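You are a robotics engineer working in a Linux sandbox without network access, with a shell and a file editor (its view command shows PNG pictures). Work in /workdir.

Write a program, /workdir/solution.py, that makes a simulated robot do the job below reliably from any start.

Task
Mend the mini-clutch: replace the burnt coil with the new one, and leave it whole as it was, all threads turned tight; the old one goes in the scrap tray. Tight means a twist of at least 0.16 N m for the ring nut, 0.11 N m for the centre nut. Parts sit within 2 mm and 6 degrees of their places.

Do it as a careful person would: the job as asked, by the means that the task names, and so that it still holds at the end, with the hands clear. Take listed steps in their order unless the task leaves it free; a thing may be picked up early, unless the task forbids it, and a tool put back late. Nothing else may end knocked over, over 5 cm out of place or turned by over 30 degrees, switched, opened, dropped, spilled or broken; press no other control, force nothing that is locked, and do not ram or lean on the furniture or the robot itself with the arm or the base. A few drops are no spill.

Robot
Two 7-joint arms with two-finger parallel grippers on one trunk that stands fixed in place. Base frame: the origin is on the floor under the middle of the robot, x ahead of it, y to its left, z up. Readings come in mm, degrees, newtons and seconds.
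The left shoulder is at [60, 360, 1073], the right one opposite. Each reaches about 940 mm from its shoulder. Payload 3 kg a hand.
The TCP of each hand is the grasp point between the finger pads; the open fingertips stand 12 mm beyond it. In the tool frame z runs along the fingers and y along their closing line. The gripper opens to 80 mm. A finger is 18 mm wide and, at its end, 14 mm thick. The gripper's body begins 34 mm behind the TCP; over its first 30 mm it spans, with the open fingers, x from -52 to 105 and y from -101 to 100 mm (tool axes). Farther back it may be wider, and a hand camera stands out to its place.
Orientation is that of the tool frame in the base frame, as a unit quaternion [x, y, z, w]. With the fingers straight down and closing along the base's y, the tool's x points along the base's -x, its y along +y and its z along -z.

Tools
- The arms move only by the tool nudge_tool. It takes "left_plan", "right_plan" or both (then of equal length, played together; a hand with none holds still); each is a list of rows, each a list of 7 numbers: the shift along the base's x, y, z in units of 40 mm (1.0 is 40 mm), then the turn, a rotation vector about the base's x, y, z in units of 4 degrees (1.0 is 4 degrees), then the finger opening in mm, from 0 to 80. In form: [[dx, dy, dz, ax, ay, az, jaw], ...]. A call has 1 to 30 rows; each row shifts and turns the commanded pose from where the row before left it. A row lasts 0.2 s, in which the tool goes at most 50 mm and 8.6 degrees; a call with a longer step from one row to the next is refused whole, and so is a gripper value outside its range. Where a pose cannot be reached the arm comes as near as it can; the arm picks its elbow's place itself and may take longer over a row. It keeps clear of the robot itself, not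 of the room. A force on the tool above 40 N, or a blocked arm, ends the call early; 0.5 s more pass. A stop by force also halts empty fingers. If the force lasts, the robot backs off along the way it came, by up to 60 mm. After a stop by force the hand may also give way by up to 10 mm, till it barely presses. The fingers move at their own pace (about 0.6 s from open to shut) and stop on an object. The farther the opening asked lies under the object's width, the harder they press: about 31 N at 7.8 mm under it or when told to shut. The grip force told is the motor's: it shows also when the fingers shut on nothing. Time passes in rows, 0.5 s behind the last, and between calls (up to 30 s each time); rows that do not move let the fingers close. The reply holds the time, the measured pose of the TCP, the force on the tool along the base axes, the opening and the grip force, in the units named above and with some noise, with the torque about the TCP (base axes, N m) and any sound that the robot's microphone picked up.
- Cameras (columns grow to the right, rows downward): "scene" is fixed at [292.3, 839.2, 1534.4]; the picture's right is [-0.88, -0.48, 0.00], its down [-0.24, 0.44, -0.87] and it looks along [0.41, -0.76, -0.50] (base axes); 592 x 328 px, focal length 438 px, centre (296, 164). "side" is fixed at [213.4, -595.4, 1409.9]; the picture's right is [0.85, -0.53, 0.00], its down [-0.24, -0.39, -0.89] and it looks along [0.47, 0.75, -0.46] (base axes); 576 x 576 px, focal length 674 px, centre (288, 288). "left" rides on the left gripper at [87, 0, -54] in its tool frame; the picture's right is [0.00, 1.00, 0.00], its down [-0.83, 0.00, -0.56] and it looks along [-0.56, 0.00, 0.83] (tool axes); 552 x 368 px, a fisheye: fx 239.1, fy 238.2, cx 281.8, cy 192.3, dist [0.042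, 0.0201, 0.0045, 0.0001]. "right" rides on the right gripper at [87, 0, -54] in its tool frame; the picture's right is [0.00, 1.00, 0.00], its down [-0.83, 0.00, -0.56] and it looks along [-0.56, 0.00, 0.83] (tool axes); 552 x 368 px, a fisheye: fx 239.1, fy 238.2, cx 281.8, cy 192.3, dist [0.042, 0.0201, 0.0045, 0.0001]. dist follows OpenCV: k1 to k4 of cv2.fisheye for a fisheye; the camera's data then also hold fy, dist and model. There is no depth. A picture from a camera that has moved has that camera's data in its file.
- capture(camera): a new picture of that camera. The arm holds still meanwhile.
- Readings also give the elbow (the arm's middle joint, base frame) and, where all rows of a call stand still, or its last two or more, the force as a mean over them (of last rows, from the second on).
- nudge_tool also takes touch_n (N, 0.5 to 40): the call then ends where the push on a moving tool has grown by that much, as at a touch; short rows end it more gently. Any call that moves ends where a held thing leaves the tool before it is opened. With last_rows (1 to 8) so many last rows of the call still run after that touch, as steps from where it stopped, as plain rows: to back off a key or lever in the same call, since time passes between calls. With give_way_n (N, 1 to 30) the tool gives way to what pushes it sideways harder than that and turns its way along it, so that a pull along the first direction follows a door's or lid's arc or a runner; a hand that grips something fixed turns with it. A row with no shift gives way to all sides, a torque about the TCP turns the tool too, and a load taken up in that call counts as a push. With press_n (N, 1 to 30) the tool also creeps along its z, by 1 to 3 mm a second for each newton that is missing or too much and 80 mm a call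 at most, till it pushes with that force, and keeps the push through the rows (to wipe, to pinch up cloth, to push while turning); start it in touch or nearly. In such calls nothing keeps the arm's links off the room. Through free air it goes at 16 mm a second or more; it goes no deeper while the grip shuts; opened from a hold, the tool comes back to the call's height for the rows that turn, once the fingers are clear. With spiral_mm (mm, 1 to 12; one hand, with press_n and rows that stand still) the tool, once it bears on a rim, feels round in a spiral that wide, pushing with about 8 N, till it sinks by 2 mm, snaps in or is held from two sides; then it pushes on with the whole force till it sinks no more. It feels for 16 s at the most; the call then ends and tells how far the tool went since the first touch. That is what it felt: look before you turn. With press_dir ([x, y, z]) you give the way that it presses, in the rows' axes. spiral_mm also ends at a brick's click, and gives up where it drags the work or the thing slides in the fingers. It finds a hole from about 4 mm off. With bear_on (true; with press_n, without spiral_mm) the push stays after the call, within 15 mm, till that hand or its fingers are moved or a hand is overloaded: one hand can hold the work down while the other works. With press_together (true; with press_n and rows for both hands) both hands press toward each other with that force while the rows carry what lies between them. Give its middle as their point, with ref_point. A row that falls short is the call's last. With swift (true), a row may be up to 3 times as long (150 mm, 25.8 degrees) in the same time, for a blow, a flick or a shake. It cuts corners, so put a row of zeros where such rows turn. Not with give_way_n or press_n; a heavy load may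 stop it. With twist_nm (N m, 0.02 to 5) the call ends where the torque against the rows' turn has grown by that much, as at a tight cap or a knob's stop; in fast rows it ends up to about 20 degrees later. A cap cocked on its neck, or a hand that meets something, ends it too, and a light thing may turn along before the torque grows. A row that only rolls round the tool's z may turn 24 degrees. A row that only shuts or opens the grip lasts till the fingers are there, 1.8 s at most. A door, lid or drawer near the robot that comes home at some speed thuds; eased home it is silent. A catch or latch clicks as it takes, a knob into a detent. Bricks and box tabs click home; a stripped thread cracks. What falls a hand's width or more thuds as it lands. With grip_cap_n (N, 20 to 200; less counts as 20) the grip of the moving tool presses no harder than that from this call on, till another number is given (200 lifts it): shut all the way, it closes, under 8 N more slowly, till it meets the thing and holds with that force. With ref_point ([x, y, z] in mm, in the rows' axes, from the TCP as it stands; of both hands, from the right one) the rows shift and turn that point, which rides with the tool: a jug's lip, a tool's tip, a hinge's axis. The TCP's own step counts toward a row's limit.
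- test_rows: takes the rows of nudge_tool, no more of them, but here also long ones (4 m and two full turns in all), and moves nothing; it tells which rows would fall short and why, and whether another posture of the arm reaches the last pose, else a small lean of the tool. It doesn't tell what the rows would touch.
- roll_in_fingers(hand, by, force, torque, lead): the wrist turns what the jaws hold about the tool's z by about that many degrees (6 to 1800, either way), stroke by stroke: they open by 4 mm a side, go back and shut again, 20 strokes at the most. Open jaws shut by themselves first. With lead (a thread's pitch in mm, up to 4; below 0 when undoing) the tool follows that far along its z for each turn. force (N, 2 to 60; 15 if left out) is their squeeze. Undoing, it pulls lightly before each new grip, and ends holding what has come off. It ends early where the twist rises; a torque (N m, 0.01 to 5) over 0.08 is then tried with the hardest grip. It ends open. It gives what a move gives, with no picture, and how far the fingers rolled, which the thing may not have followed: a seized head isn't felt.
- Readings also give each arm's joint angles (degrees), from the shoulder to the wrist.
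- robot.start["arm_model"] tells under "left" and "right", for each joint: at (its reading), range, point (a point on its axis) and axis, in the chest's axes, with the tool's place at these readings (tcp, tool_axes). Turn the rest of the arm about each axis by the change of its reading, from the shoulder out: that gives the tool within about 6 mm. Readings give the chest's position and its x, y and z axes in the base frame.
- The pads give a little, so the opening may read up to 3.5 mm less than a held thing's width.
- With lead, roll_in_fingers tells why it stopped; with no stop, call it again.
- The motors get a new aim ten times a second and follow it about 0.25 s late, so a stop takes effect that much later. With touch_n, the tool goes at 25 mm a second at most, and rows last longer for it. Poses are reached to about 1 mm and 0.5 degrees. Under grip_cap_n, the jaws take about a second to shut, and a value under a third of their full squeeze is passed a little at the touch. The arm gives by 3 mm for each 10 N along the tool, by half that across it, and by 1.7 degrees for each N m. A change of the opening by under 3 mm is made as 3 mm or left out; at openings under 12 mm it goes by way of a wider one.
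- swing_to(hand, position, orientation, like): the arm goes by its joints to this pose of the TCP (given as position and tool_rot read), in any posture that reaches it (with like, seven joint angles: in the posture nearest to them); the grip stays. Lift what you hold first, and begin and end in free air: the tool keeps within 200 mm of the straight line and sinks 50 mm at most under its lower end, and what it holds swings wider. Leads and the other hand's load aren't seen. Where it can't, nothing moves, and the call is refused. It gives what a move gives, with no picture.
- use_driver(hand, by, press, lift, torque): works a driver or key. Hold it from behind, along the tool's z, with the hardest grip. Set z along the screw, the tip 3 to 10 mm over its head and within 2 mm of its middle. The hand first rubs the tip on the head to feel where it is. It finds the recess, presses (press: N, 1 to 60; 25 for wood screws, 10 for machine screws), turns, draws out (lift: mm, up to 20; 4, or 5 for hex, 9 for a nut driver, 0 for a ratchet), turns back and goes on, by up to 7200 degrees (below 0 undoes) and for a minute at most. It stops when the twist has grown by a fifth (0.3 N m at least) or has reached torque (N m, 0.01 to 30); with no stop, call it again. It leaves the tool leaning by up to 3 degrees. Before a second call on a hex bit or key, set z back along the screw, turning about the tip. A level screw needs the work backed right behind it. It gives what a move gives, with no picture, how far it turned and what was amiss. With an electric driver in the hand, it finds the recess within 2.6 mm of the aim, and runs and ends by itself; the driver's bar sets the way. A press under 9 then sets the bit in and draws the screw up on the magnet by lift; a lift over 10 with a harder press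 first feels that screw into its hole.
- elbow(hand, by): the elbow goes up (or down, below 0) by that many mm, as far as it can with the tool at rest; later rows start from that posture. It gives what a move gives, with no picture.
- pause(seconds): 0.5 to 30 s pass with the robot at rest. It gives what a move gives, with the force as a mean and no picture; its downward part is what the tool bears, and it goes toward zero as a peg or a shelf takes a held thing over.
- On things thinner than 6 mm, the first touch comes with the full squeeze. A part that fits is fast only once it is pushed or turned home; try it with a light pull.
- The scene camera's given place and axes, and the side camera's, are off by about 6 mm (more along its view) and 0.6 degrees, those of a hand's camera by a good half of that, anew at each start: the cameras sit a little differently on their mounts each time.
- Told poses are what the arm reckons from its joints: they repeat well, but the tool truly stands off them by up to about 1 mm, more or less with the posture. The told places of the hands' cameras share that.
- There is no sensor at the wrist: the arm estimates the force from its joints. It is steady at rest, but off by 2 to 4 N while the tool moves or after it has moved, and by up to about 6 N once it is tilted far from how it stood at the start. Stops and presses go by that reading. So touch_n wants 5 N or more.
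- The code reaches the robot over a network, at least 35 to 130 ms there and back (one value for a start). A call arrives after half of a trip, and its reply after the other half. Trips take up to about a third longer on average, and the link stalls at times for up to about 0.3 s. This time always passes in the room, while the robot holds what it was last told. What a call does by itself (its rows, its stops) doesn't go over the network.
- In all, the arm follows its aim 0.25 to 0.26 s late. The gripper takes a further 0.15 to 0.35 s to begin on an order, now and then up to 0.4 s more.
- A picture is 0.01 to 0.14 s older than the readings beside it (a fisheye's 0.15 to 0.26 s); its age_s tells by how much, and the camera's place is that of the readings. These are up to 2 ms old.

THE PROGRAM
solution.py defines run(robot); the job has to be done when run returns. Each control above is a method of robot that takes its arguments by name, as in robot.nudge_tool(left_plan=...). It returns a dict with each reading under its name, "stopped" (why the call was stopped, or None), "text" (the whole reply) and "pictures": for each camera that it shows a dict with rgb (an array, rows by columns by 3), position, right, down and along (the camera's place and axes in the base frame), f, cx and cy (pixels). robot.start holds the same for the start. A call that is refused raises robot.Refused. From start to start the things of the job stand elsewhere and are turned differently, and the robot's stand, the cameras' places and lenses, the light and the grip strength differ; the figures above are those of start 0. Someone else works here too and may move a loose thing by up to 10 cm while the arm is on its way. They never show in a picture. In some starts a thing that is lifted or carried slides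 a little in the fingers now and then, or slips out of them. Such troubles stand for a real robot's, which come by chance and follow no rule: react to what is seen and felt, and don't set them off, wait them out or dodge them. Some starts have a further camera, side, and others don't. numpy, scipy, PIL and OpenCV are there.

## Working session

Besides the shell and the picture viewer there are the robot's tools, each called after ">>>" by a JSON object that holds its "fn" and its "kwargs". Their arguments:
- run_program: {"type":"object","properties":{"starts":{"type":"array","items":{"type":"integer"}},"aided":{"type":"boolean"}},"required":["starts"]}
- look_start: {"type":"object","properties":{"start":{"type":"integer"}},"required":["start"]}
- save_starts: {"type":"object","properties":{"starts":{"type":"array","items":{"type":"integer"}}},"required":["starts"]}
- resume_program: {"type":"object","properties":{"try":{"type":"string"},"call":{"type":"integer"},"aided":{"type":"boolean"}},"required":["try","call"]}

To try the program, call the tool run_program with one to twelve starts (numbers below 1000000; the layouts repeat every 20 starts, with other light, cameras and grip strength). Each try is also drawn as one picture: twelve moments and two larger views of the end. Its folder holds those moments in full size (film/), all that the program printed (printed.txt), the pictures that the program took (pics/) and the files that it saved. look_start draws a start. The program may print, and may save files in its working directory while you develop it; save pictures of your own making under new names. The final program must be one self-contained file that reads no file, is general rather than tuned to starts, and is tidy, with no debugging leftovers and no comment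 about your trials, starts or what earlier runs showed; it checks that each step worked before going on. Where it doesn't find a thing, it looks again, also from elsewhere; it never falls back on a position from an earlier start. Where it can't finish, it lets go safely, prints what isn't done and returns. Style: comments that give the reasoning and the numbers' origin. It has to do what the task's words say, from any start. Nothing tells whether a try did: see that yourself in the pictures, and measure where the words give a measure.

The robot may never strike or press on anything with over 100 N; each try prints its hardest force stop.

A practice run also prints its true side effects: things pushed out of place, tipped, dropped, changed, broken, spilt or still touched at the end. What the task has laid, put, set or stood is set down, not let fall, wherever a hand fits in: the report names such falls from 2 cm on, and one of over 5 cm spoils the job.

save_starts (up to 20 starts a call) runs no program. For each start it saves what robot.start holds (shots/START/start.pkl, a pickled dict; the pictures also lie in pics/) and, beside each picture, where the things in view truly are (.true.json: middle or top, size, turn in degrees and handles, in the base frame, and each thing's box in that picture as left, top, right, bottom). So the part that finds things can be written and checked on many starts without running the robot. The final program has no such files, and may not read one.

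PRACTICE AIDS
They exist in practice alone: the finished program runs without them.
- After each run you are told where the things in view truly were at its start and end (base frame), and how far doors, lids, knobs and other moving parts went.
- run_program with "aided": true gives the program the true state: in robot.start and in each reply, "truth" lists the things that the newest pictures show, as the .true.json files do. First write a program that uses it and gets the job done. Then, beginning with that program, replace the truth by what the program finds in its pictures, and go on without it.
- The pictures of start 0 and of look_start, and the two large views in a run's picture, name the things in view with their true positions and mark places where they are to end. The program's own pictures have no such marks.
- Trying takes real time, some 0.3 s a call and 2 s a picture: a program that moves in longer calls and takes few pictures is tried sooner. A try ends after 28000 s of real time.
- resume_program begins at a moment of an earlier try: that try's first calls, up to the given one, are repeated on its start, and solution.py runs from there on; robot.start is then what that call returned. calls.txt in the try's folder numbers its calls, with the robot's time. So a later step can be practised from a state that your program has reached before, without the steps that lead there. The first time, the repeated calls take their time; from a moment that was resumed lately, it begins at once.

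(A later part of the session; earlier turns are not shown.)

View /workdir/pics/m_side_0.png

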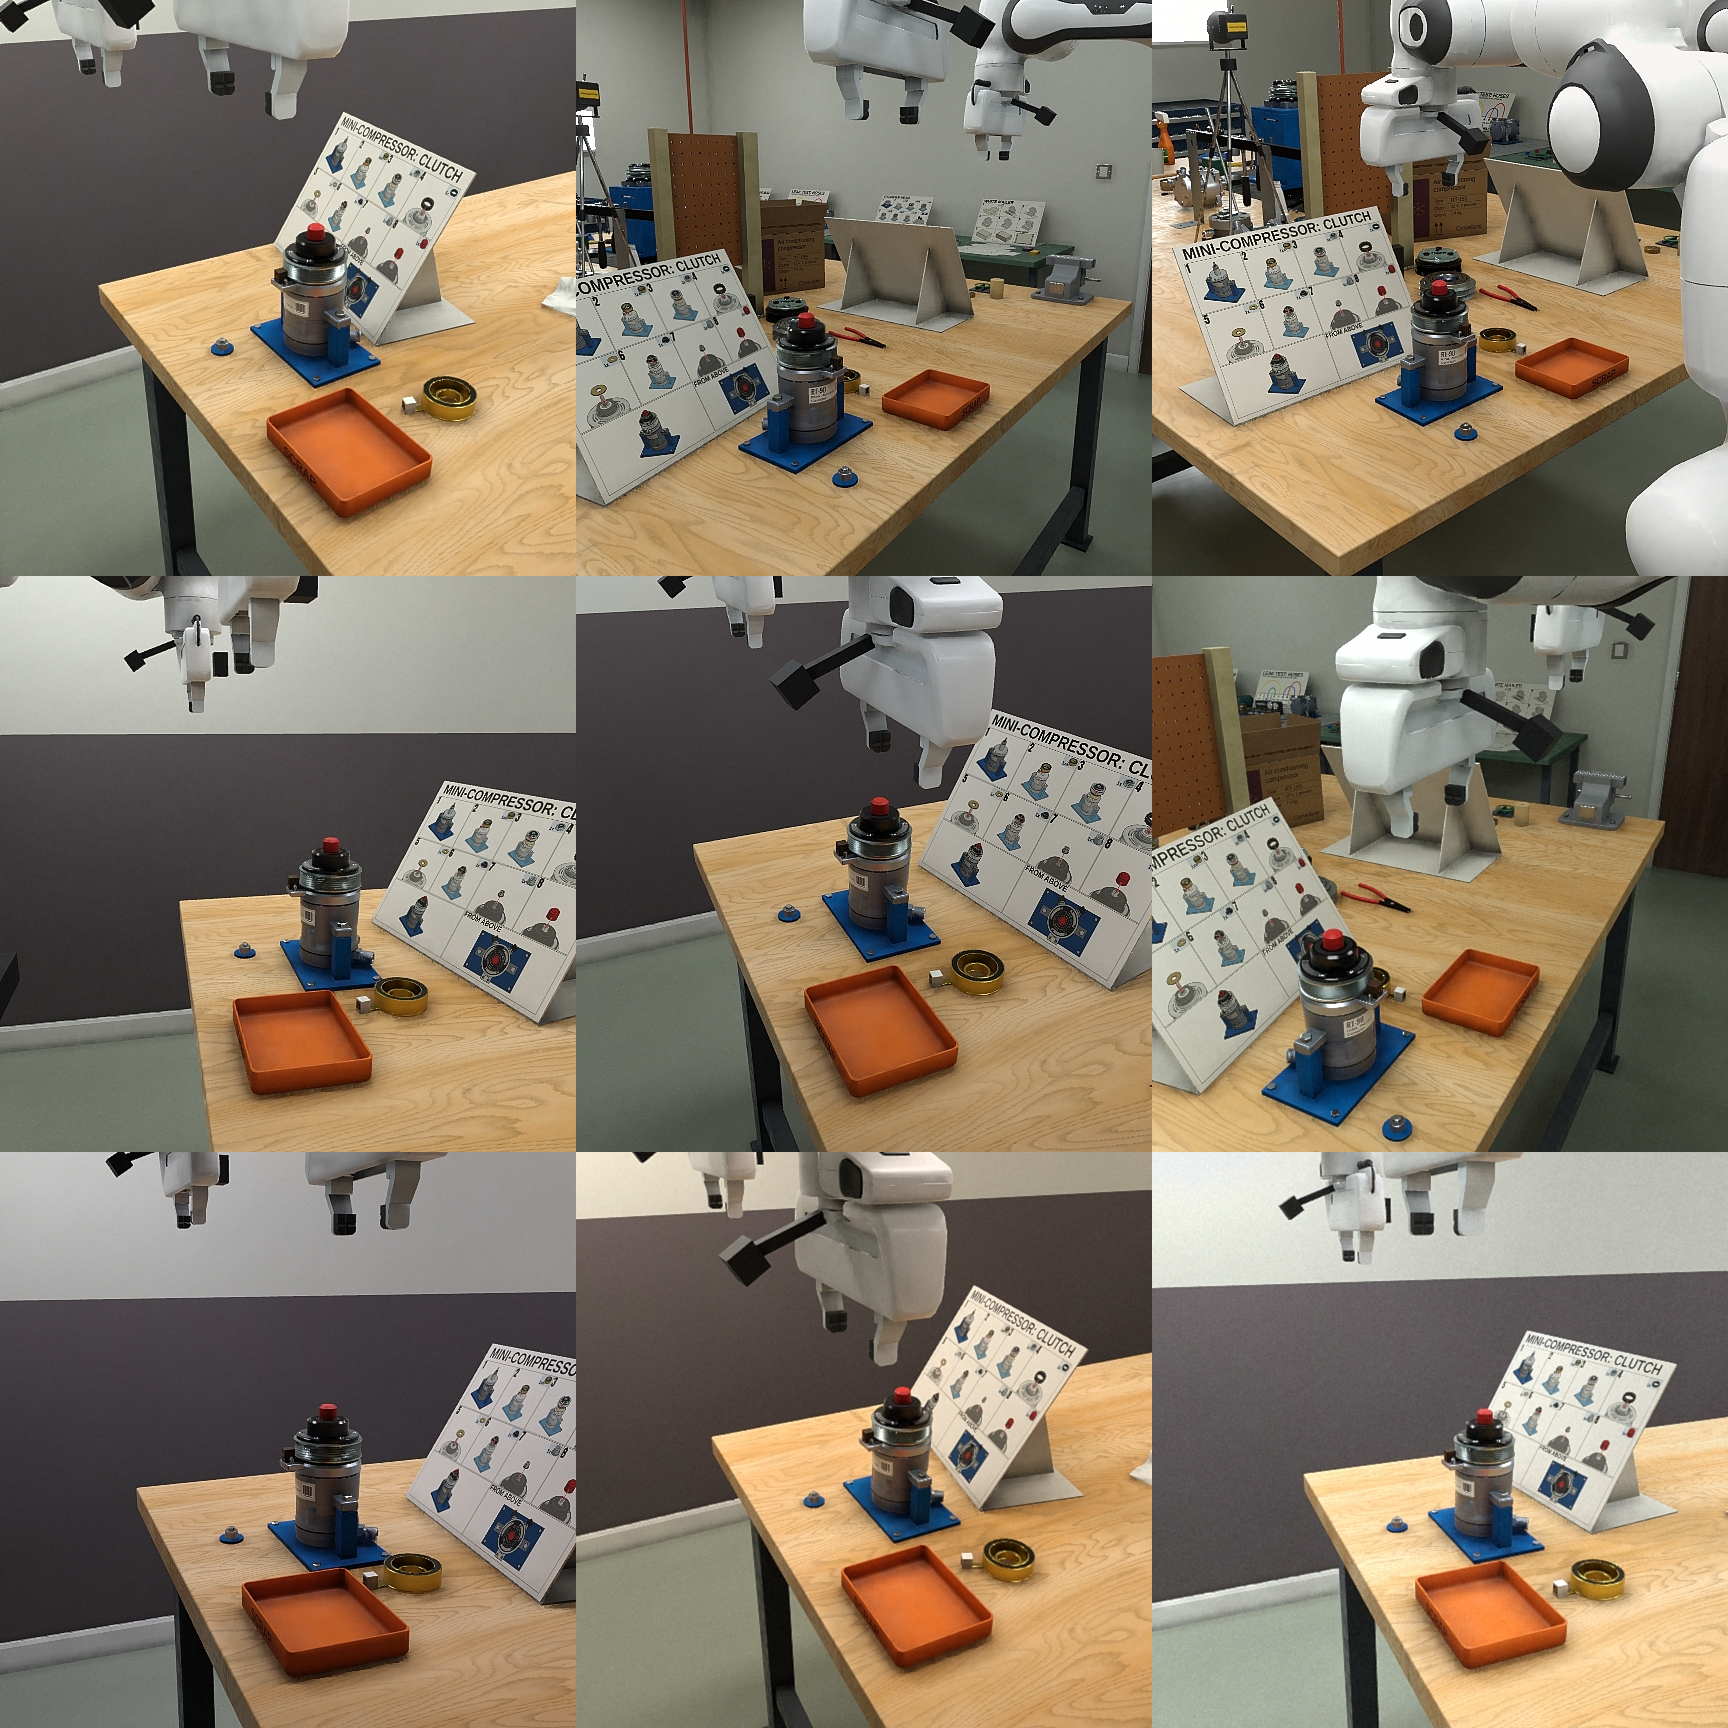

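View /workdir/pics/m_scene_0.png

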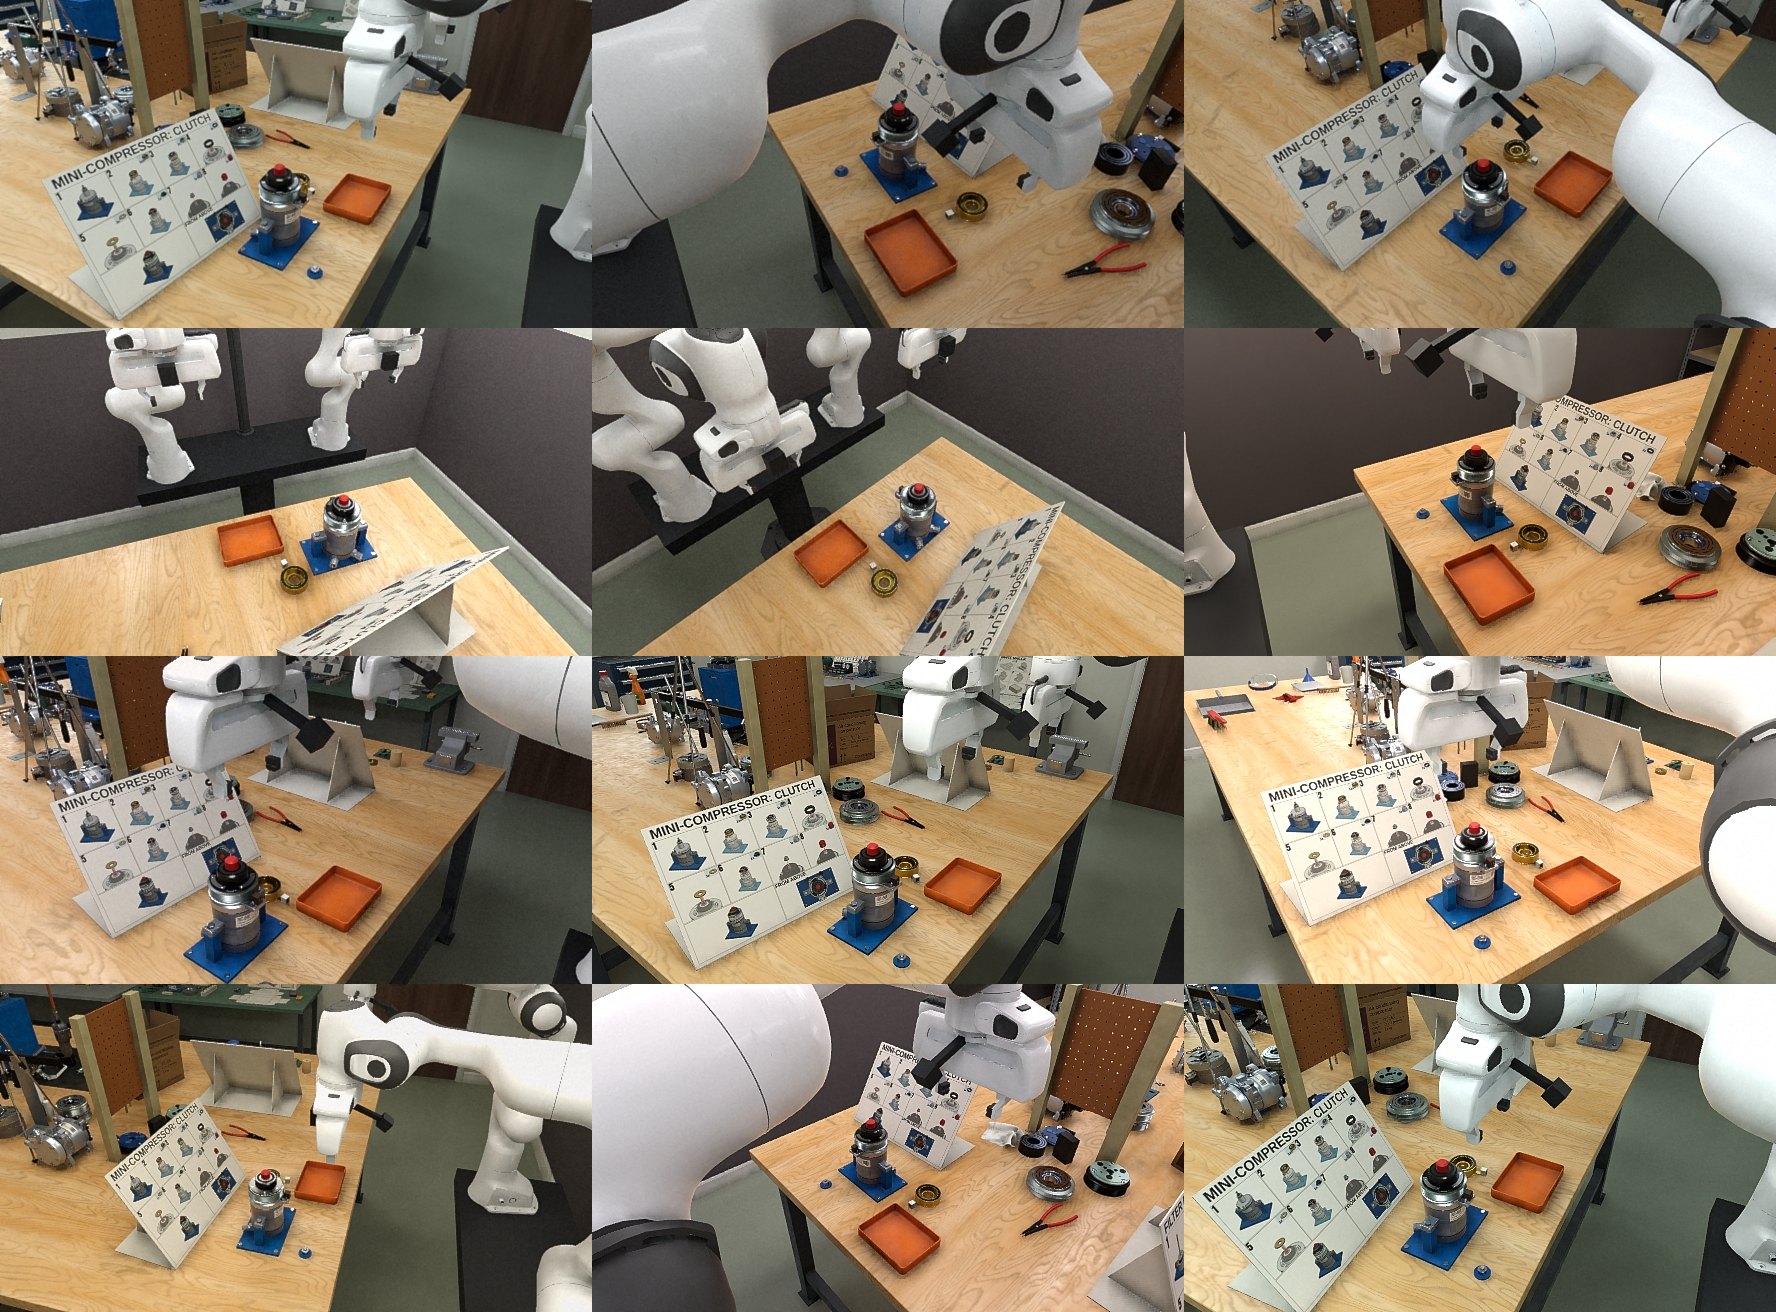

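```bash
mkdir -p /workdir/dev; cd /workdir; cat > dev/base.py <<'EOF'
import numpy as np, cv2, pickle, time
from scipy.spatial.transform import Rotation as Rot
DOWN = Rot.from_quat([0,1,0,0])
def tool(yaw=0, pitch=0):
    """fingers down, turned by yaw about base z; pitch>0 lifts the camera's gaze"""
    return Rot.from_euler('z',yaw,degrees=True)*Rot.from_euler('y',-pitch,degrees=True)*DOWN
class Arm:
    def __init__(s, robot, hand):
        s.r=robot; s.h=hand; s.last=robot.start; s.jaw=min(80,max(0,robot.start[hand+'_grip_width']))
    @property
    def p(s): return np.array(s.last[s.h+'_position'],float)
    @property
    def R(s): return Rot.from_quat(s.last[s.h+'_tool_rot'])
    @property
    def f(s): return np.array(s.last[s.h+'_force'],float)
    @property
    def w(s): return s.last[s.h+'_grip_width']
    def log(s,tag=''):
        l=s.last;h=s.h
        e=(s.R*DOWN.inv()).as_euler('ZYX',degrees=True)
        print(f"[{l.get('time')}] {tag} {h} p={s.p} ypr={np.round(e,1)} F={l[h+'_force']} T={l[h+'_wrist_torque']} w={s.w} g={l[h+'_grasp_force']} stop={l['stopped']}")
        extra=[x for x in l['text'].split('\n') if not x.startswith(('left_','right_','time','chest'))]
        if extra: print('     ',extra)
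    def rows(s, rows, tag='', **kw):
        s.last=s.r.nudge_tool(**{s.h+'_plan':[list(map(float,x)) for x in rows]},**kw)
        s.jaw=rows[-1][6]
        s.log(tag); return s.last
    def go(s,p=None,R=None,jaw=None,step=35,astep=7,still=0,tag='go',**kw):
        p=s.p if p is None else np.array(p,float)
        R=s.R if R is None else R
        jaw=s.jaw if jaw is None else jaw
        d=p-s.p; a=np.degrees((R*s.R.inv()).as_rotvec())
        n=max(1,int(np.ceil(max(np.linalg.norm(d)/step,np.linalg.norm(a)/astep))))
        rows=[[*(d/n/40),*(a/n/4),jaw]]*n+[[0]*6+[jaw]]*still
        while rows:
            s.rows(rows[:30],tag,**kw); rows=rows[30:]
            if s.last['stopped']: break
        return s.last
    def grip(s,jaw,**kw): return s.rows([[0]*6+[jaw]],'grip',**kw)
    def call(s,name,**kw):
        s.last=getattr(s.r,name)(**kw); s.log(name); return s.last
    def snap(s,name,cam=None):
        cam=cam or s.h
        r=s.r.capture(camera=cam)
        pic=r['pictures'][cam]
        d=dict(pic=pic,truth=r.get('truth'),**{k:v for k,v in r.items() if k not in('pictures','truth')})
        pickle.dump(d,open(name+'.pkl','wb'))
        return pic
CAM=np.array([87,0,-54.])
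def cam_at(arm,c,R,**kw):
    return arm.go(np.array(c)-R.apply(CAM),R,**kw)
EOF
cat > dev/e1.py <<'EOF'
def run(robot):
    L=Arm(robot,'left'); R=Arm(robot,'right')
    print([m for m in dir(robot) if not m.startswith('_')])
    R.go([520,-300,1250])
    print(R.last['text']); print(R.last['pictures'].keys())
    # leaflet of start 2: centre 961,188,973
    L.go([600,188,1250],tool(0,0),jaw=80)
    cam_at(L,[700,188,1200],tool(0,15)); L.snap('leaf0')
    for i,y in enumerate((340,240,140,40)):
        cam_at(L,[800,y,1130],tool(0,12),still=1); L.snap(f'leafa{i}')
    L.go([650,188,1250],tool(0,0))
    L.go([720,90,1100],tool(0,0),still=1); L.snap('top')
    L.go([680,90,1080],tool(0,0),still=1); L.snap('top2')
    L.go([600,90,1080],tool(0,0),still=1); L.snap('top3')
    cam_at(L,[560,90,1090],tool(0,30),still=1,) if False else None
    L.go([600,200,1080],tool(0,0),still=1); 
    L.go([590,200,920],tool(0,0),still=1); L.snap('peg')
EOF
cat dev/base.py dev/e1.py > solution.py
python3 - <<'EOF'
import json,glob
for s in range(20):
    for f in glob.glob(f'/workdir/shots/{s}/pics/*.true.json'):
        for t in json.load(open(f))['things']:
            if t['name'] not in ('new coil','six-rib pulley','clutch plate','dust cap','burnt coil','scrap','scrap tray'): print(s,f,t)
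EOF
```

```text
2 /workdir/shots/2/pics/000_side.true.json {'name': 'leaflet', 'centre': [961.0, 188.0, 973.0], 'size': [420.0, 193.0, 265.0], 'yaw': -90.0, 'tilt': 0, 'foot_top_z': [840.0, 1105.0], 'box': [20, 206, 261, 427]}
2 /workdir/shots/2/pics/000_scene.true.json {'name': 'leaflet', 'centre': [961.0, 188.0, 973.0], 'size': [420.0, 193.0, 265.0], 'yaw': -90.0, 'tilt': 0, 'foot_top_z': [840.0, 1105.0], 'box': [80, 63, 285, 272]}
2 /workdir/shots/2/pics/000_right.true.json {'name': 'leaflet', 'centre': [961.0, 188.0, 973.0], 'size': [420.0, 193.0, 265.0], 'yaw': -90.0, 'tilt': 0, 'foot_top_z': [840.0, 1105.0], 'box': [366, 222, 529, 354]}
2 /workdir/shots/2/pics/000_left.true.json {'name': 'leaflet', 'centre': [961.0, 188.0, 973.0], 'size': [420.0, 193.0, 265.0], 'yaw': -90.0, 'tilt': 0, 'foot_top_z': [840.0, 1105.0], 'box': [166, 191, 395, 328]}
```

>>> {"fn": "look_start", "kwargs": {"start": 2}}

```text
time: 0.0
left_position: [644.8, 188.4, 1234.4]
left_tool_rot: [0.0, 1.0, 0.0, 0.0]
left_force: [0.0, -0.1, 0.0]
left_wrist_torque: [0.01, -0.01, 0.0]
left_grip_width: 80.0
left_grasp_force: 0.1
left_joint angles: [10.0, 9.9, 7.2, 81.9, -1.3, 88.3, 17.2]
left_elbow: [191.0, 326.0, 1370.1]
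right_position: [518.3, -307.7, 1223.2]
right_tool_rot: [0.001, 1.0, 0.002, 0.0]
right_force: [-0.2, -0.1, 0.1]
right_wrist_torque: [0.02, -0.03, 0.0]
right_grip_width: 80.0
right_grasp_force: 0.1
right_joint angles: [1.1, -17.9, 4.6, 115.4, 1.6, 82.4, 5.3]
right_elbow: [41.0, -354.0, 1399.0]
chest position: [0.0, 0.2, 1073.2]
chest axes: [[1.0, 0.0, 0.0], [0.0, 1.0, 0.0], [0.0, 0.0, 1.0]]
pictures: runs/002_start2/pics/000_scene.png, runs/002_start2/pics/000_right.png, runs/002_start2/pics/000_left.png, runs/002_start2/pics/000_side.png
```

>>> {"fn": "run_program", "kwargs": {"starts": [2], "aided": true}}

```text
start 2: the program ran to its end; ended at 19 s after 22 calls; force stops 0; side effects: none; picture: runs/003_start2/film.png
truly, at the start (base frame, mm): new coil middle [783.0, -143.0, 852.0], turned -87.0 degrees; six-rib pulley middle [720.0, 90.0, 992.0], turned -90.0 degrees; clutch plate middle [720.0, 90.0, 1013.0], turned -90.0 degrees; dust cap middle [720.0, 90.0, 1036.0], turned -90.0 degrees; burnt coil middle [705.0, 90.0, 982.0], turned -90.0 degrees; scrap top [615.0, -140.0, 844.0], turned -90.0 degrees; scrap tray middle [615.0, -140.0, 855.0], turned -90.0 degrees; leaflet middle [961.0, 188.0, 973.0], turned -90.0 degrees
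truly, at the end (base frame, mm): new coil middle [783.0, -143.0, 852.0], turned -87.0 degrees; six-rib pulley middle [720.0, 90.0, 992.0], turned -90.0 degrees; clutch plate middle [720.0, 90.0, 1013.0], turned -90.0 degrees; dust cap middle [720.0, 90.0, 1036.0], turned -90.0 degrees; burnt coil middle [705.0, 90.0, 982.0], turned -90.0 degrees; scrap top [615.0, -140.0, 844.0], turned -90.0 degrees; scrap tray middle [615.0, -140.0, 855.0], turned -90.0 degrees; leaflet middle [961.0, 188.0, 973.0], turned -90.0 degrees
5  308.2 1111.1] ypr=[ -0.2 -12.7  -0.1] F=[-0.6, 2.2, 0.3] T=[-0.2, -0.08, 0.05] w=80.0 g=0.2 stop=None
      ['left hand out of reach, approached as far as the arm can: row 5 (row 5: the arm is stretched; short by 9.0 mm and 0.0 degrees)', "left joints allow a turn about the tool's z of: [210.0, -120.0]"]
[6.8] go left p=[ 874.5  304.4 1109.8] ypr=[ -0.2 -12.7   0. ] F=[-0.6, 1.4, 0.0] T=[-0.18, -0.06, -0.03] w=80.0 g=0.0 stop=None
      ['left hand out of reach, approached as far as the arm can: row 1 (row 1: the arm is stretched; short by 20.0 mm and 0.0 degrees)', "left joints allow a turn about the tool's z of: [210.0, -110.0]"]
[7.6] go left p=[ 874.   294.3 1107.6] ypr=[ -0.1 -12.7   0.1] F=[-0.1, -0.9, 0.0] T=[0.05, 0.01, 0.08] w=80.0 g=0.2 stop=None
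      ['left hand out of reach, approached as far as the arm can: row 1 (row 1: the arm is stretched; short by 23.0 mm and 0.0 degrees)', "left joints allow a turn about the tool's z of: [220.0, -110.0]"]
[8.5] go left p=[ 873.4  283.6 1105.9] ypr=[ -0.1 -12.6   0. ] F=[-1.0, 1.1, 0.1] T=[-0.1, 0.07, -0.02] w=80.0 g=0.0 stop=None
      ['left hand out of reach, approached as far as the arm can: row 1 (row 1: the arm is stretched; short by 22.0 mm and 0.0 degrees)', "left joints allow a turn about the tool's z of: [220.0, -110.0]"]
[11.1] go left p=[ 649.6  187.7 1249.7] ypr=[ 0.1  0.  -0.2] F=[-0.7, 2.2, 1.2] T=[-0.35, -0.01, 0.01] w=80.0 g=0.0 stop=None
      ["left joints allow a turn about the tool's z of: [230.0, -100.0]"]
[13.0] go left p=[ 720.1   90.1 1099.8] ypr=[ 0.1 -0.1  0.2] F=[-0.7, -1.2, 0.3] T=[0.11, -0.01, -0.18] w=80.0 g=0.1 stop=None
      ["left joints allow a turn about the tool's z of: [240.0, -100.0]"]
[14.3] go left p=[ 679.5   90.3 1080.4] ypr=[-0.2 -0.  -0.1] F=[0.6, 0.8, 1.5] T=[-0.09, 0.15, 0.02] w=80.0 g=0.0 stop=None
      ["left joints allow a turn about the tool's z of: [240.0, -100.0]"]
[15.7] go left p=[ 600.    89.6 1080.2] ypr=[0.2 0.1 0.2] F=[1.0, 0.7, -0.1] T=[-0.16, 0.01, -0.06] w=80.0 g=0.0 stop=None
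      ["left joints allow a turn about the tool's z of: [240.0, -90.0]"]
[17.3] go left p=[ 600.4  200.3 1079.8] ypr=[-0.3  0.1 -0. ] F=[1.8, -0.1, 1.3] T=[-0.06, 0.26, -0.04] w=80.0 g=0.0 stop=None
      ["left joints allow a turn about the tool's z of: [220.0, -100.0]"]
[19.1] go left p=[590.2 200.1 919.3] ypr=[ 0.1 -0.2 -0.3] F=[-0.3, -0.1, 0.2] T=[0.05, -0.02, -0.05] w=80.0 g=0.0 stop=None
      ["left joints allow a turn about the tool's z of: [260.0, -110.0]"]
```

```bash
cd /workdir; ls -R runs/003_start2 | head -70; head -40 runs/003_start2/printed.txt; cat runs/003_start2/calls.txt | head -8
```

```text
runs/003_start2:
calls.txt
film
film.png
leaf0.pkl
leafa0.pkl
leafa1.pkl
leafa2.pkl
leafa3.pkl
peg.pkl
pics
printed.txt
solution.py
top.pkl
top2.pkl
top3.pkl

runs/003_start2/film:
00_0s.png
01_0s.png
02_6s.png
03_6s.png
04_6s.png
05_11s.png
06_11s.png
07_17s.png
08_17s.png
09_17s.png
10_19s.png
11_19s.png

runs/003_start2/pics:
000_left.json
000_left.png
000_right.json
000_right.png
000_scene.json
000_scene.png
000_side.json
000_side.png
004_left.json
004_left.png
007_left.json
007_left.png
009_left.json
009_left.png
011_left.json
011_left.png
013_left.json
013_left.png
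017_left.json
017_left.png
019_left.json
019_left.png
021_left.json
021_left.png
025_left.json
025_left.png
['Refused', 'start']
[1.3] go right p=[ 519.9 -299.7 1249.6] ypr=[-0.1  0.   0.2] F=[0.3, -0.8, -0.7] T=[0.06, 0.12, 0.0] w=80.0 g=0.0 stop=None
      ["right joints allow a turn about the tool's z of: [120.0, -220.0]"]
time: 1.3
left_position: [644.8, 188.2, 1234.4]
left_tool_rot: [0.0, 1.0, 0.0, 0.0]
left_force: [0.4, 0.2, -0.3]
left_wrist_torque: [-0.02, 0.03, -0.05]
left_grip_width: 80.0
left_grasp_force: 0.1
left_joint angles: [10.0, 9.9, 7.2, 81.9, -1.3, 88.3, 17.2]
left_elbow: [191.0, 326.0, 1370.1]
right_position: [519.9, -299.7, 1249.6]
right_tool_rot: [0.001, 1.0, 0.002, 0.0]
right_force: [0.3, -0.8, -0.7]
right_wrist_torque: [0.06, 0.12, 0.0]
right_grip_width: 80.0
right_grasp_force: 0.0
right_joint angles: [1.3, -17.0, 5.1, 110.6, 1.6, 86.3, 6.2]
right_elbow: [45.9, -353.0, 1399.1]
right joints allow a turn about the tool's z of: [120.0, -220.0]
chest position: [0.0, 0.2, 1073.2]
chest axes: [[1.0, 0.0, 0.0], [0.0, 1.0, 0.0], [0.0, 0.0, 1.0]]
dict_keys([])
[2.3] go left p=[ 600.   188.8 1249.5] ypr=[ 0.1 -0.1 -0. ] F=[2.4, 0.7, 0.4] T=[0.03, 0.21, -0.11] w=80.0 g=0.0 stop=None
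      ["left joints allow a turn about the tool's z of: [220.0, -100.0]"]
[4.2] go left p=[ 798.5  187.1 1170.6] ypr=[ -0.  -14.8   0.1] F=[-1.3, -0.3, 1.0] T=[-0.24, -0.09, -0.11] w=80.0 g=0.1 stop=None
      ["left joints allow a turn about the tool's z of: [230.0, -110.0]"]
[5.9] go left p=[ 874.5  308.2 1111.1] ypr=[ -0.2 -12.7  -0.1] F=[-0.6, 2.2, 0.3] T=[-0.2, -0.08, 0.05] w=80.0 g=0.2 stop=None
      ['left hand out of reach, approached as far as the arm can: row 5 (row 5: the arm is stretched; short by 9.0 mm and 0.0 degrees)', "left joints allow a turn about the tool's z of: [210.0, -120.0]"]
[6.8] go left p=[ 874.5  304.4 1109.8] ypr=[ -0.2 -12.7   0. ] F=[-0.6, 1.4, 0.0] T=[-0.18, -0.06, -0.03] w=80.0 g=0.0 stop=None
      ['left hand out of reach, approached as far as the arm can: row 1 (row 1: the arm is stretched; short by 20.0 mm and 0.0 degrees)', "left joints allow a turn about the tool's z of: [210.0, -110.0]"]
[7.6] go left p=[ 874.   294.3 1107.6] ypr=[ -0.1 -12.7   0.1] F=[-0.1, -0.9, 0.0] T=[0.05, 0.01, 0.08] w=80.0 g=0.2 stop=None
      ['left hand out of reach, approached as far as the arm can: row 1 (row 1: the arm is stretched; short by 23.0 mm and 0.0 degrees)', "left joints allow a turn about the tool's z of: [220.0, -110.0]"]
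[8.5] go left p=[ 873.4  283.6 1105.9] ypr=[ -0.1 -12.6   0. ] F=[-1.0, 1.1, 0.1] T=[-0.1, 0.07, -0.02] w=80.0 g=0.0 stop=None
      ['left hand out of reach, approached as far as the arm can: row 1 (row 1: the arm is stretched; short by 22.0 mm and 0.0 degrees)', "left joints allow a turn about the tool's z of: [220.0, -110.0]"]
[11.1] go left p=[ 649.6  187.7 1249.7] ypr=[ 0.1  0.  -0.2] F=[-0.7, 2.2, 1.2] T=[-0.35, -0.01, 0.01] w=80.0 g=0.0 stop=None
      ["left joints allow a turn about the tool's z of: [230.0, -100.0]"]
[13.0] go left p=[ 720.1   90.1 1099.8] ypr=[ 0.1 -0.1  0.2] F=[-0.7, -1.2, 0.3] T=[0.11, -0.01, -0.18] w=80.0 g=0.1 stop=None
      ["left joints allow a turn about the tool's z of: [240.0, -100.0]"]
1 1.3 s nudge_tool
2 2.3 s nudge_tool
3 4.2 s nudge_tool
4 4.3 s capture
5 5.9 s nudge_tool
6 6.0 s capture
7 6.8 s nudge_tool
8 6.8 s capture
```

```bash
cd /workdir; cat > dev/view.py <<'EOF'
import sys,json,cv2,numpy as np,pickle
def load(f):
    if f.endswith('.pkl'): return pickle.load(open(f,'rb'))['pic']
    d=json.load(open(f.replace('.png','.json'))); d={k:(np.array(v) if isinstance(v,list) else v) for k,v in d.items()}
    d['rgb']=cv2.imread(f)[:,:,::-1].copy(); return d
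def project(c,P):
    d=np.asarray(P,float)-c['position']
    x,y,z=d@c['right'],d@c['down'],d@c['along']
    if 'dist' in c:
        r=np.hypot(x,y)+1e-9; t=np.arctan2(r,z); k=c['dist']
        td=t*(1+k[0]*t**2+k[1]*t**4+k[2]*t**6+k[3]*t**8)
        return np.stack([c['cx']+c['f']*td*x/r,c['cy']+c['fy']*td*y/r],-1)
    return np.stack([c['cx']+c['f']*x/z,c['cy']+c['f']*y/z],-1)
def ray(c,uv):
    uv=np.asarray(uv,float)
    x=(uv[...,0]-c['cx'])/c['f']; y=(uv[...,1]-c['cy'])/c.get('fy',c['f'])
    if 'dist' in c:
        td=np.hypot(x,y)+1e-9; t=td.copy(); k=c['dist']
        for _ in range(12): t=td/(1+k[0]*t**2+k[1]*t**4+k[2]*t**6+k[3]*t**8)
        x,y,z=np.sin(t)*x/td,np.sin(t)*y/td,np.cos(t)
    else: z=np.ones_like(x)
    d=x[...,None]*c['right']+y[...,None]*c['down']+z[...,None]*c['along']
    return d/np.linalg.norm(d,axis=-1,keepdims=True)
def plane(c,o,u,v,w,h,res):
    a=(np.arange(int(w/res))+.5)*res-w/2; b=(np.arange(int(h/res))+.5)*res-h/2
    P=np.array(o)+a[None,:,None]*np.array(u)+b[:,None,None]*np.array(v)
    m=project(c,P).astype(np.float32)
    return cv2.remap(c['rgb'],m[...,0],m[...,1],cv2.INTER_CUBIC)
def look(c,target,size=120,n=700):
    """perspective crop looking at target, upright"""
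    t=np.array(target,float); d=t-c['position']; d/=np.linalg.norm(d)
    u=np.cross(d,[0,0,1.]); 
    if np.linalg.norm(u)<.1: u=np.array([0,-1.,0])
    u/=np.linalg.norm(u); v=np.cross(d,u)
    return plane(c,t,u,v,size,size,size/n)
def save(name,ims,cols=3):
    if not isinstance(ims,list): ims=[ims]
    h=max(i.shape[0] for i in ims); w=max(i.shape[1] for i in ims); cols=min(cols,len(ims))
    M=np.zeros((h*((len(ims)+cols-1)//cols),w*cols,3),np.uint8)
    for k,i in enumerate(ims):
        if i.ndim==2: i=np.dstack([i]*3)
        M[(k//cols)*h:(k//cols)*h+i.shape[0],(k%cols)*w:(k%cols)*w+i.shape[1]]=i
    cv2.imwrite('/workdir/pics/'+name+'.png',M[:,:,::-1])
EOF
python3 - <<'EOF'
import sys; sys.path.insert(0,'/workdir/dev')
from view import *
d='/workdir/runs/003_start2/'
up=lambda i,k=2:cv2.resize(i[::-1,::-1],None,fx=k,fy=k,interpolation=cv2.INTER_CUBIC)
save('a',[up(load(d+n+'.pkl')['rgb'],1.7) for n in('leaf0','leafa0','top','top2','top3','peg')],2)
EOF
```

```text
(no output)
```

View /workdir/pics/a.png

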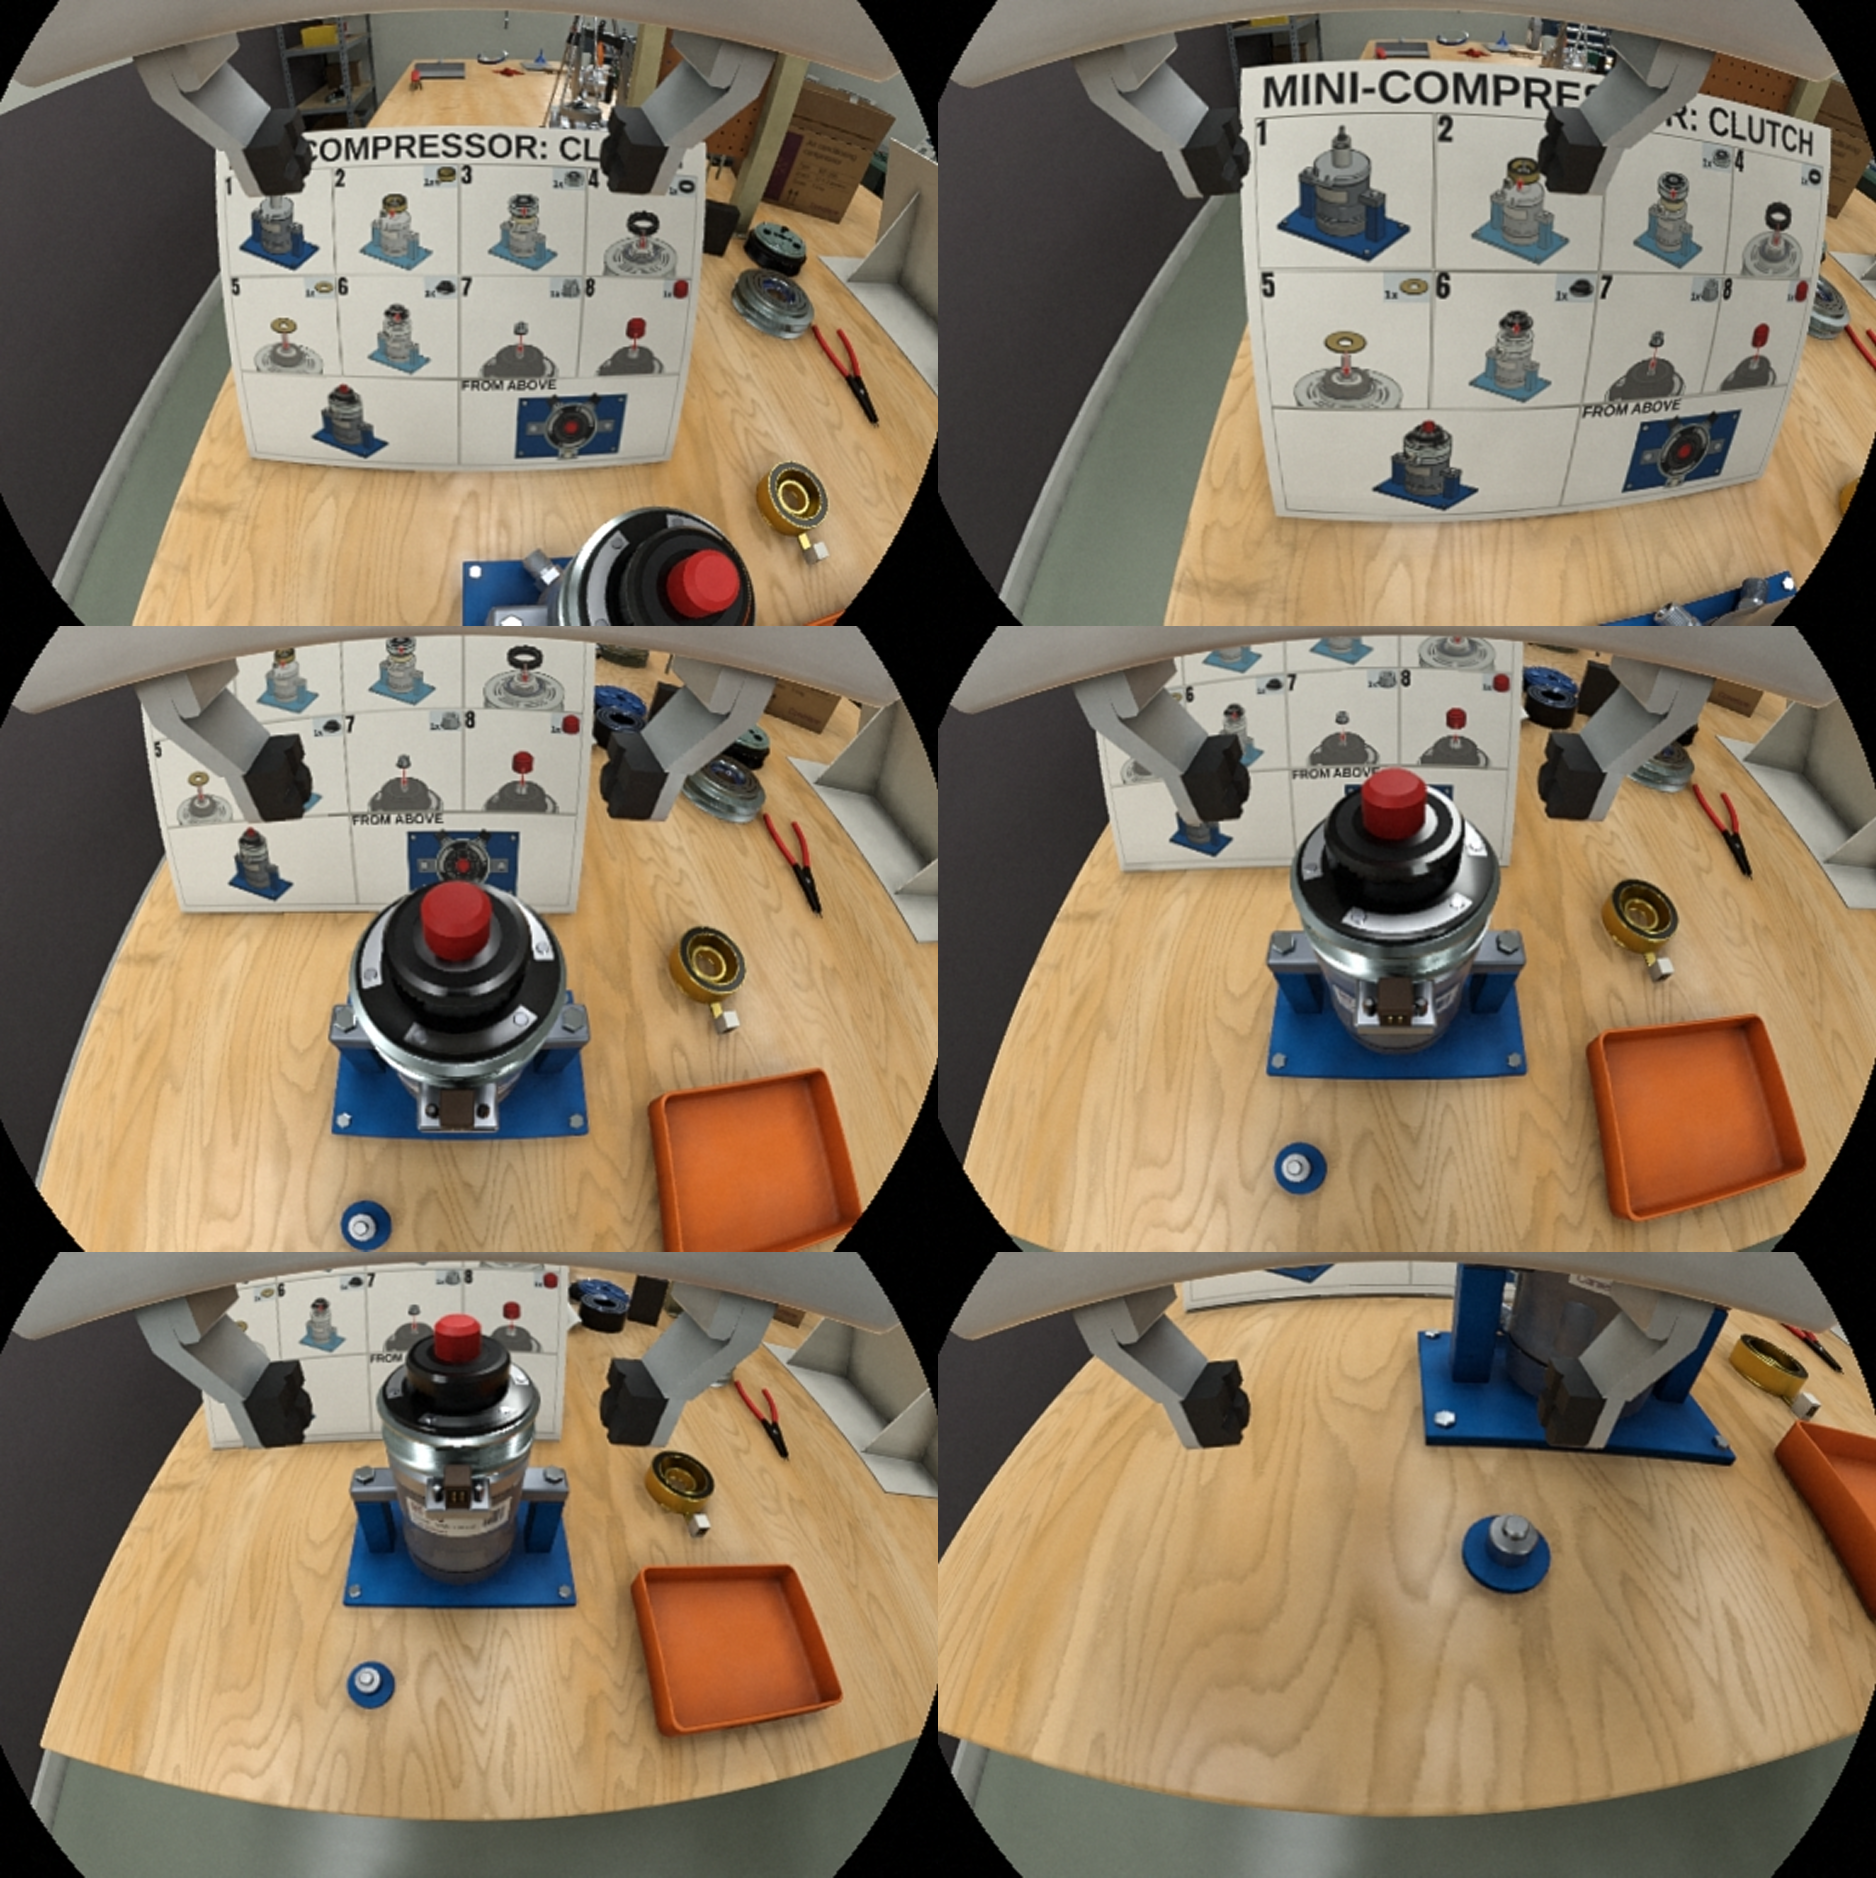

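```bash
cd /workdir; python3 - <<'EOF'
import sys; sys.path.insert(0,'/workdir/dev')
from view import *
d='/workdir/runs/003_start2/'
a=np.radians(62); 
v=np.array([-np.cos(a),0,-np.sin(a)])
o=np.array([865,188,841])-v*150
save('a',[plane(load(d+n+'.pkl'),o,[0,-1,0],v,440,310,0.3) for n in('leafa3',)],1)
EOF
```

```text
(no output)
```

View /workdir/pics/a.png

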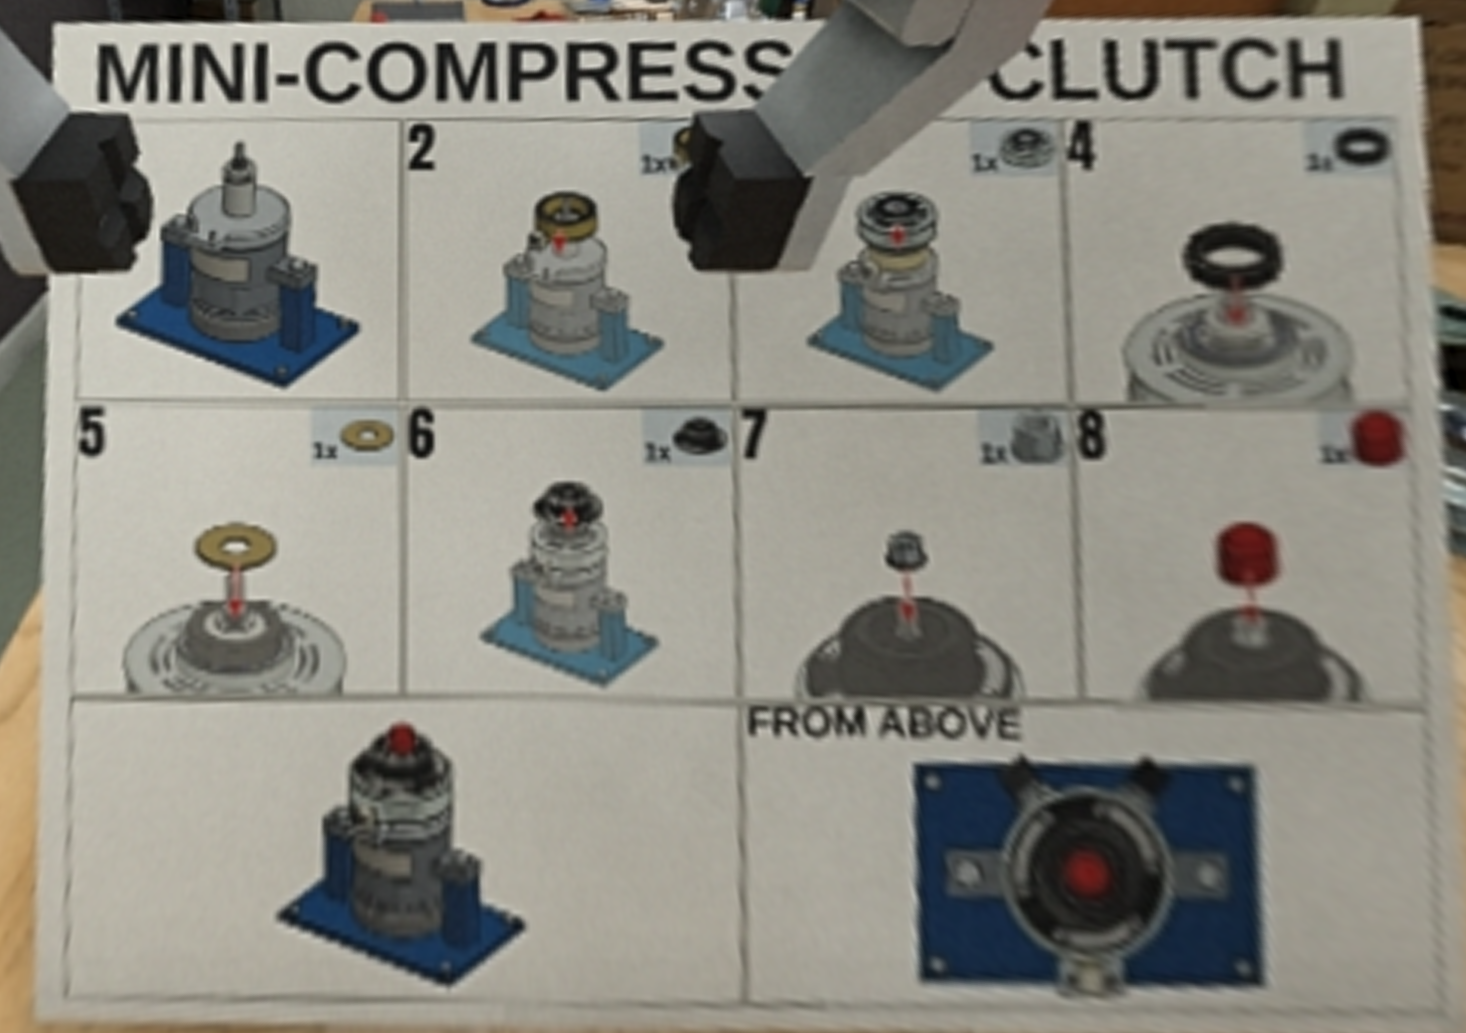

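```bash
cd /workdir; python3 - <<'EOF'
import sys; sys.path.insert(0,'/workdir/dev')
from view import *
d='/workdir/runs/003_start2/'
ims=[]
for f in (d+'top3.pkl',d+'pics/000_right.png'):
    im=plane(load(f),[750,0,840],[0,-1,0],[-1,0,0],1200,600,0.8).copy()
    for y in range(-600,601,100):
        u=int((600-y)/.8); cv2.line(im,(u,0),(u,750),(0,255,0),1); cv2.putText(im,str(y),(u+2,12),0,.45,(255,255,255))
    for x in range(500,1001,100):
        v=int((1050-x)/.8); cv2.line(im,(0,v),(1500,v),(0,255,0),1); cv2.putText(im,str(x),(2,v-2),0,.45,(255,255,255))
    ims.append(im)
save('a',ims,1)
EOF
```

```text
(no output)
```

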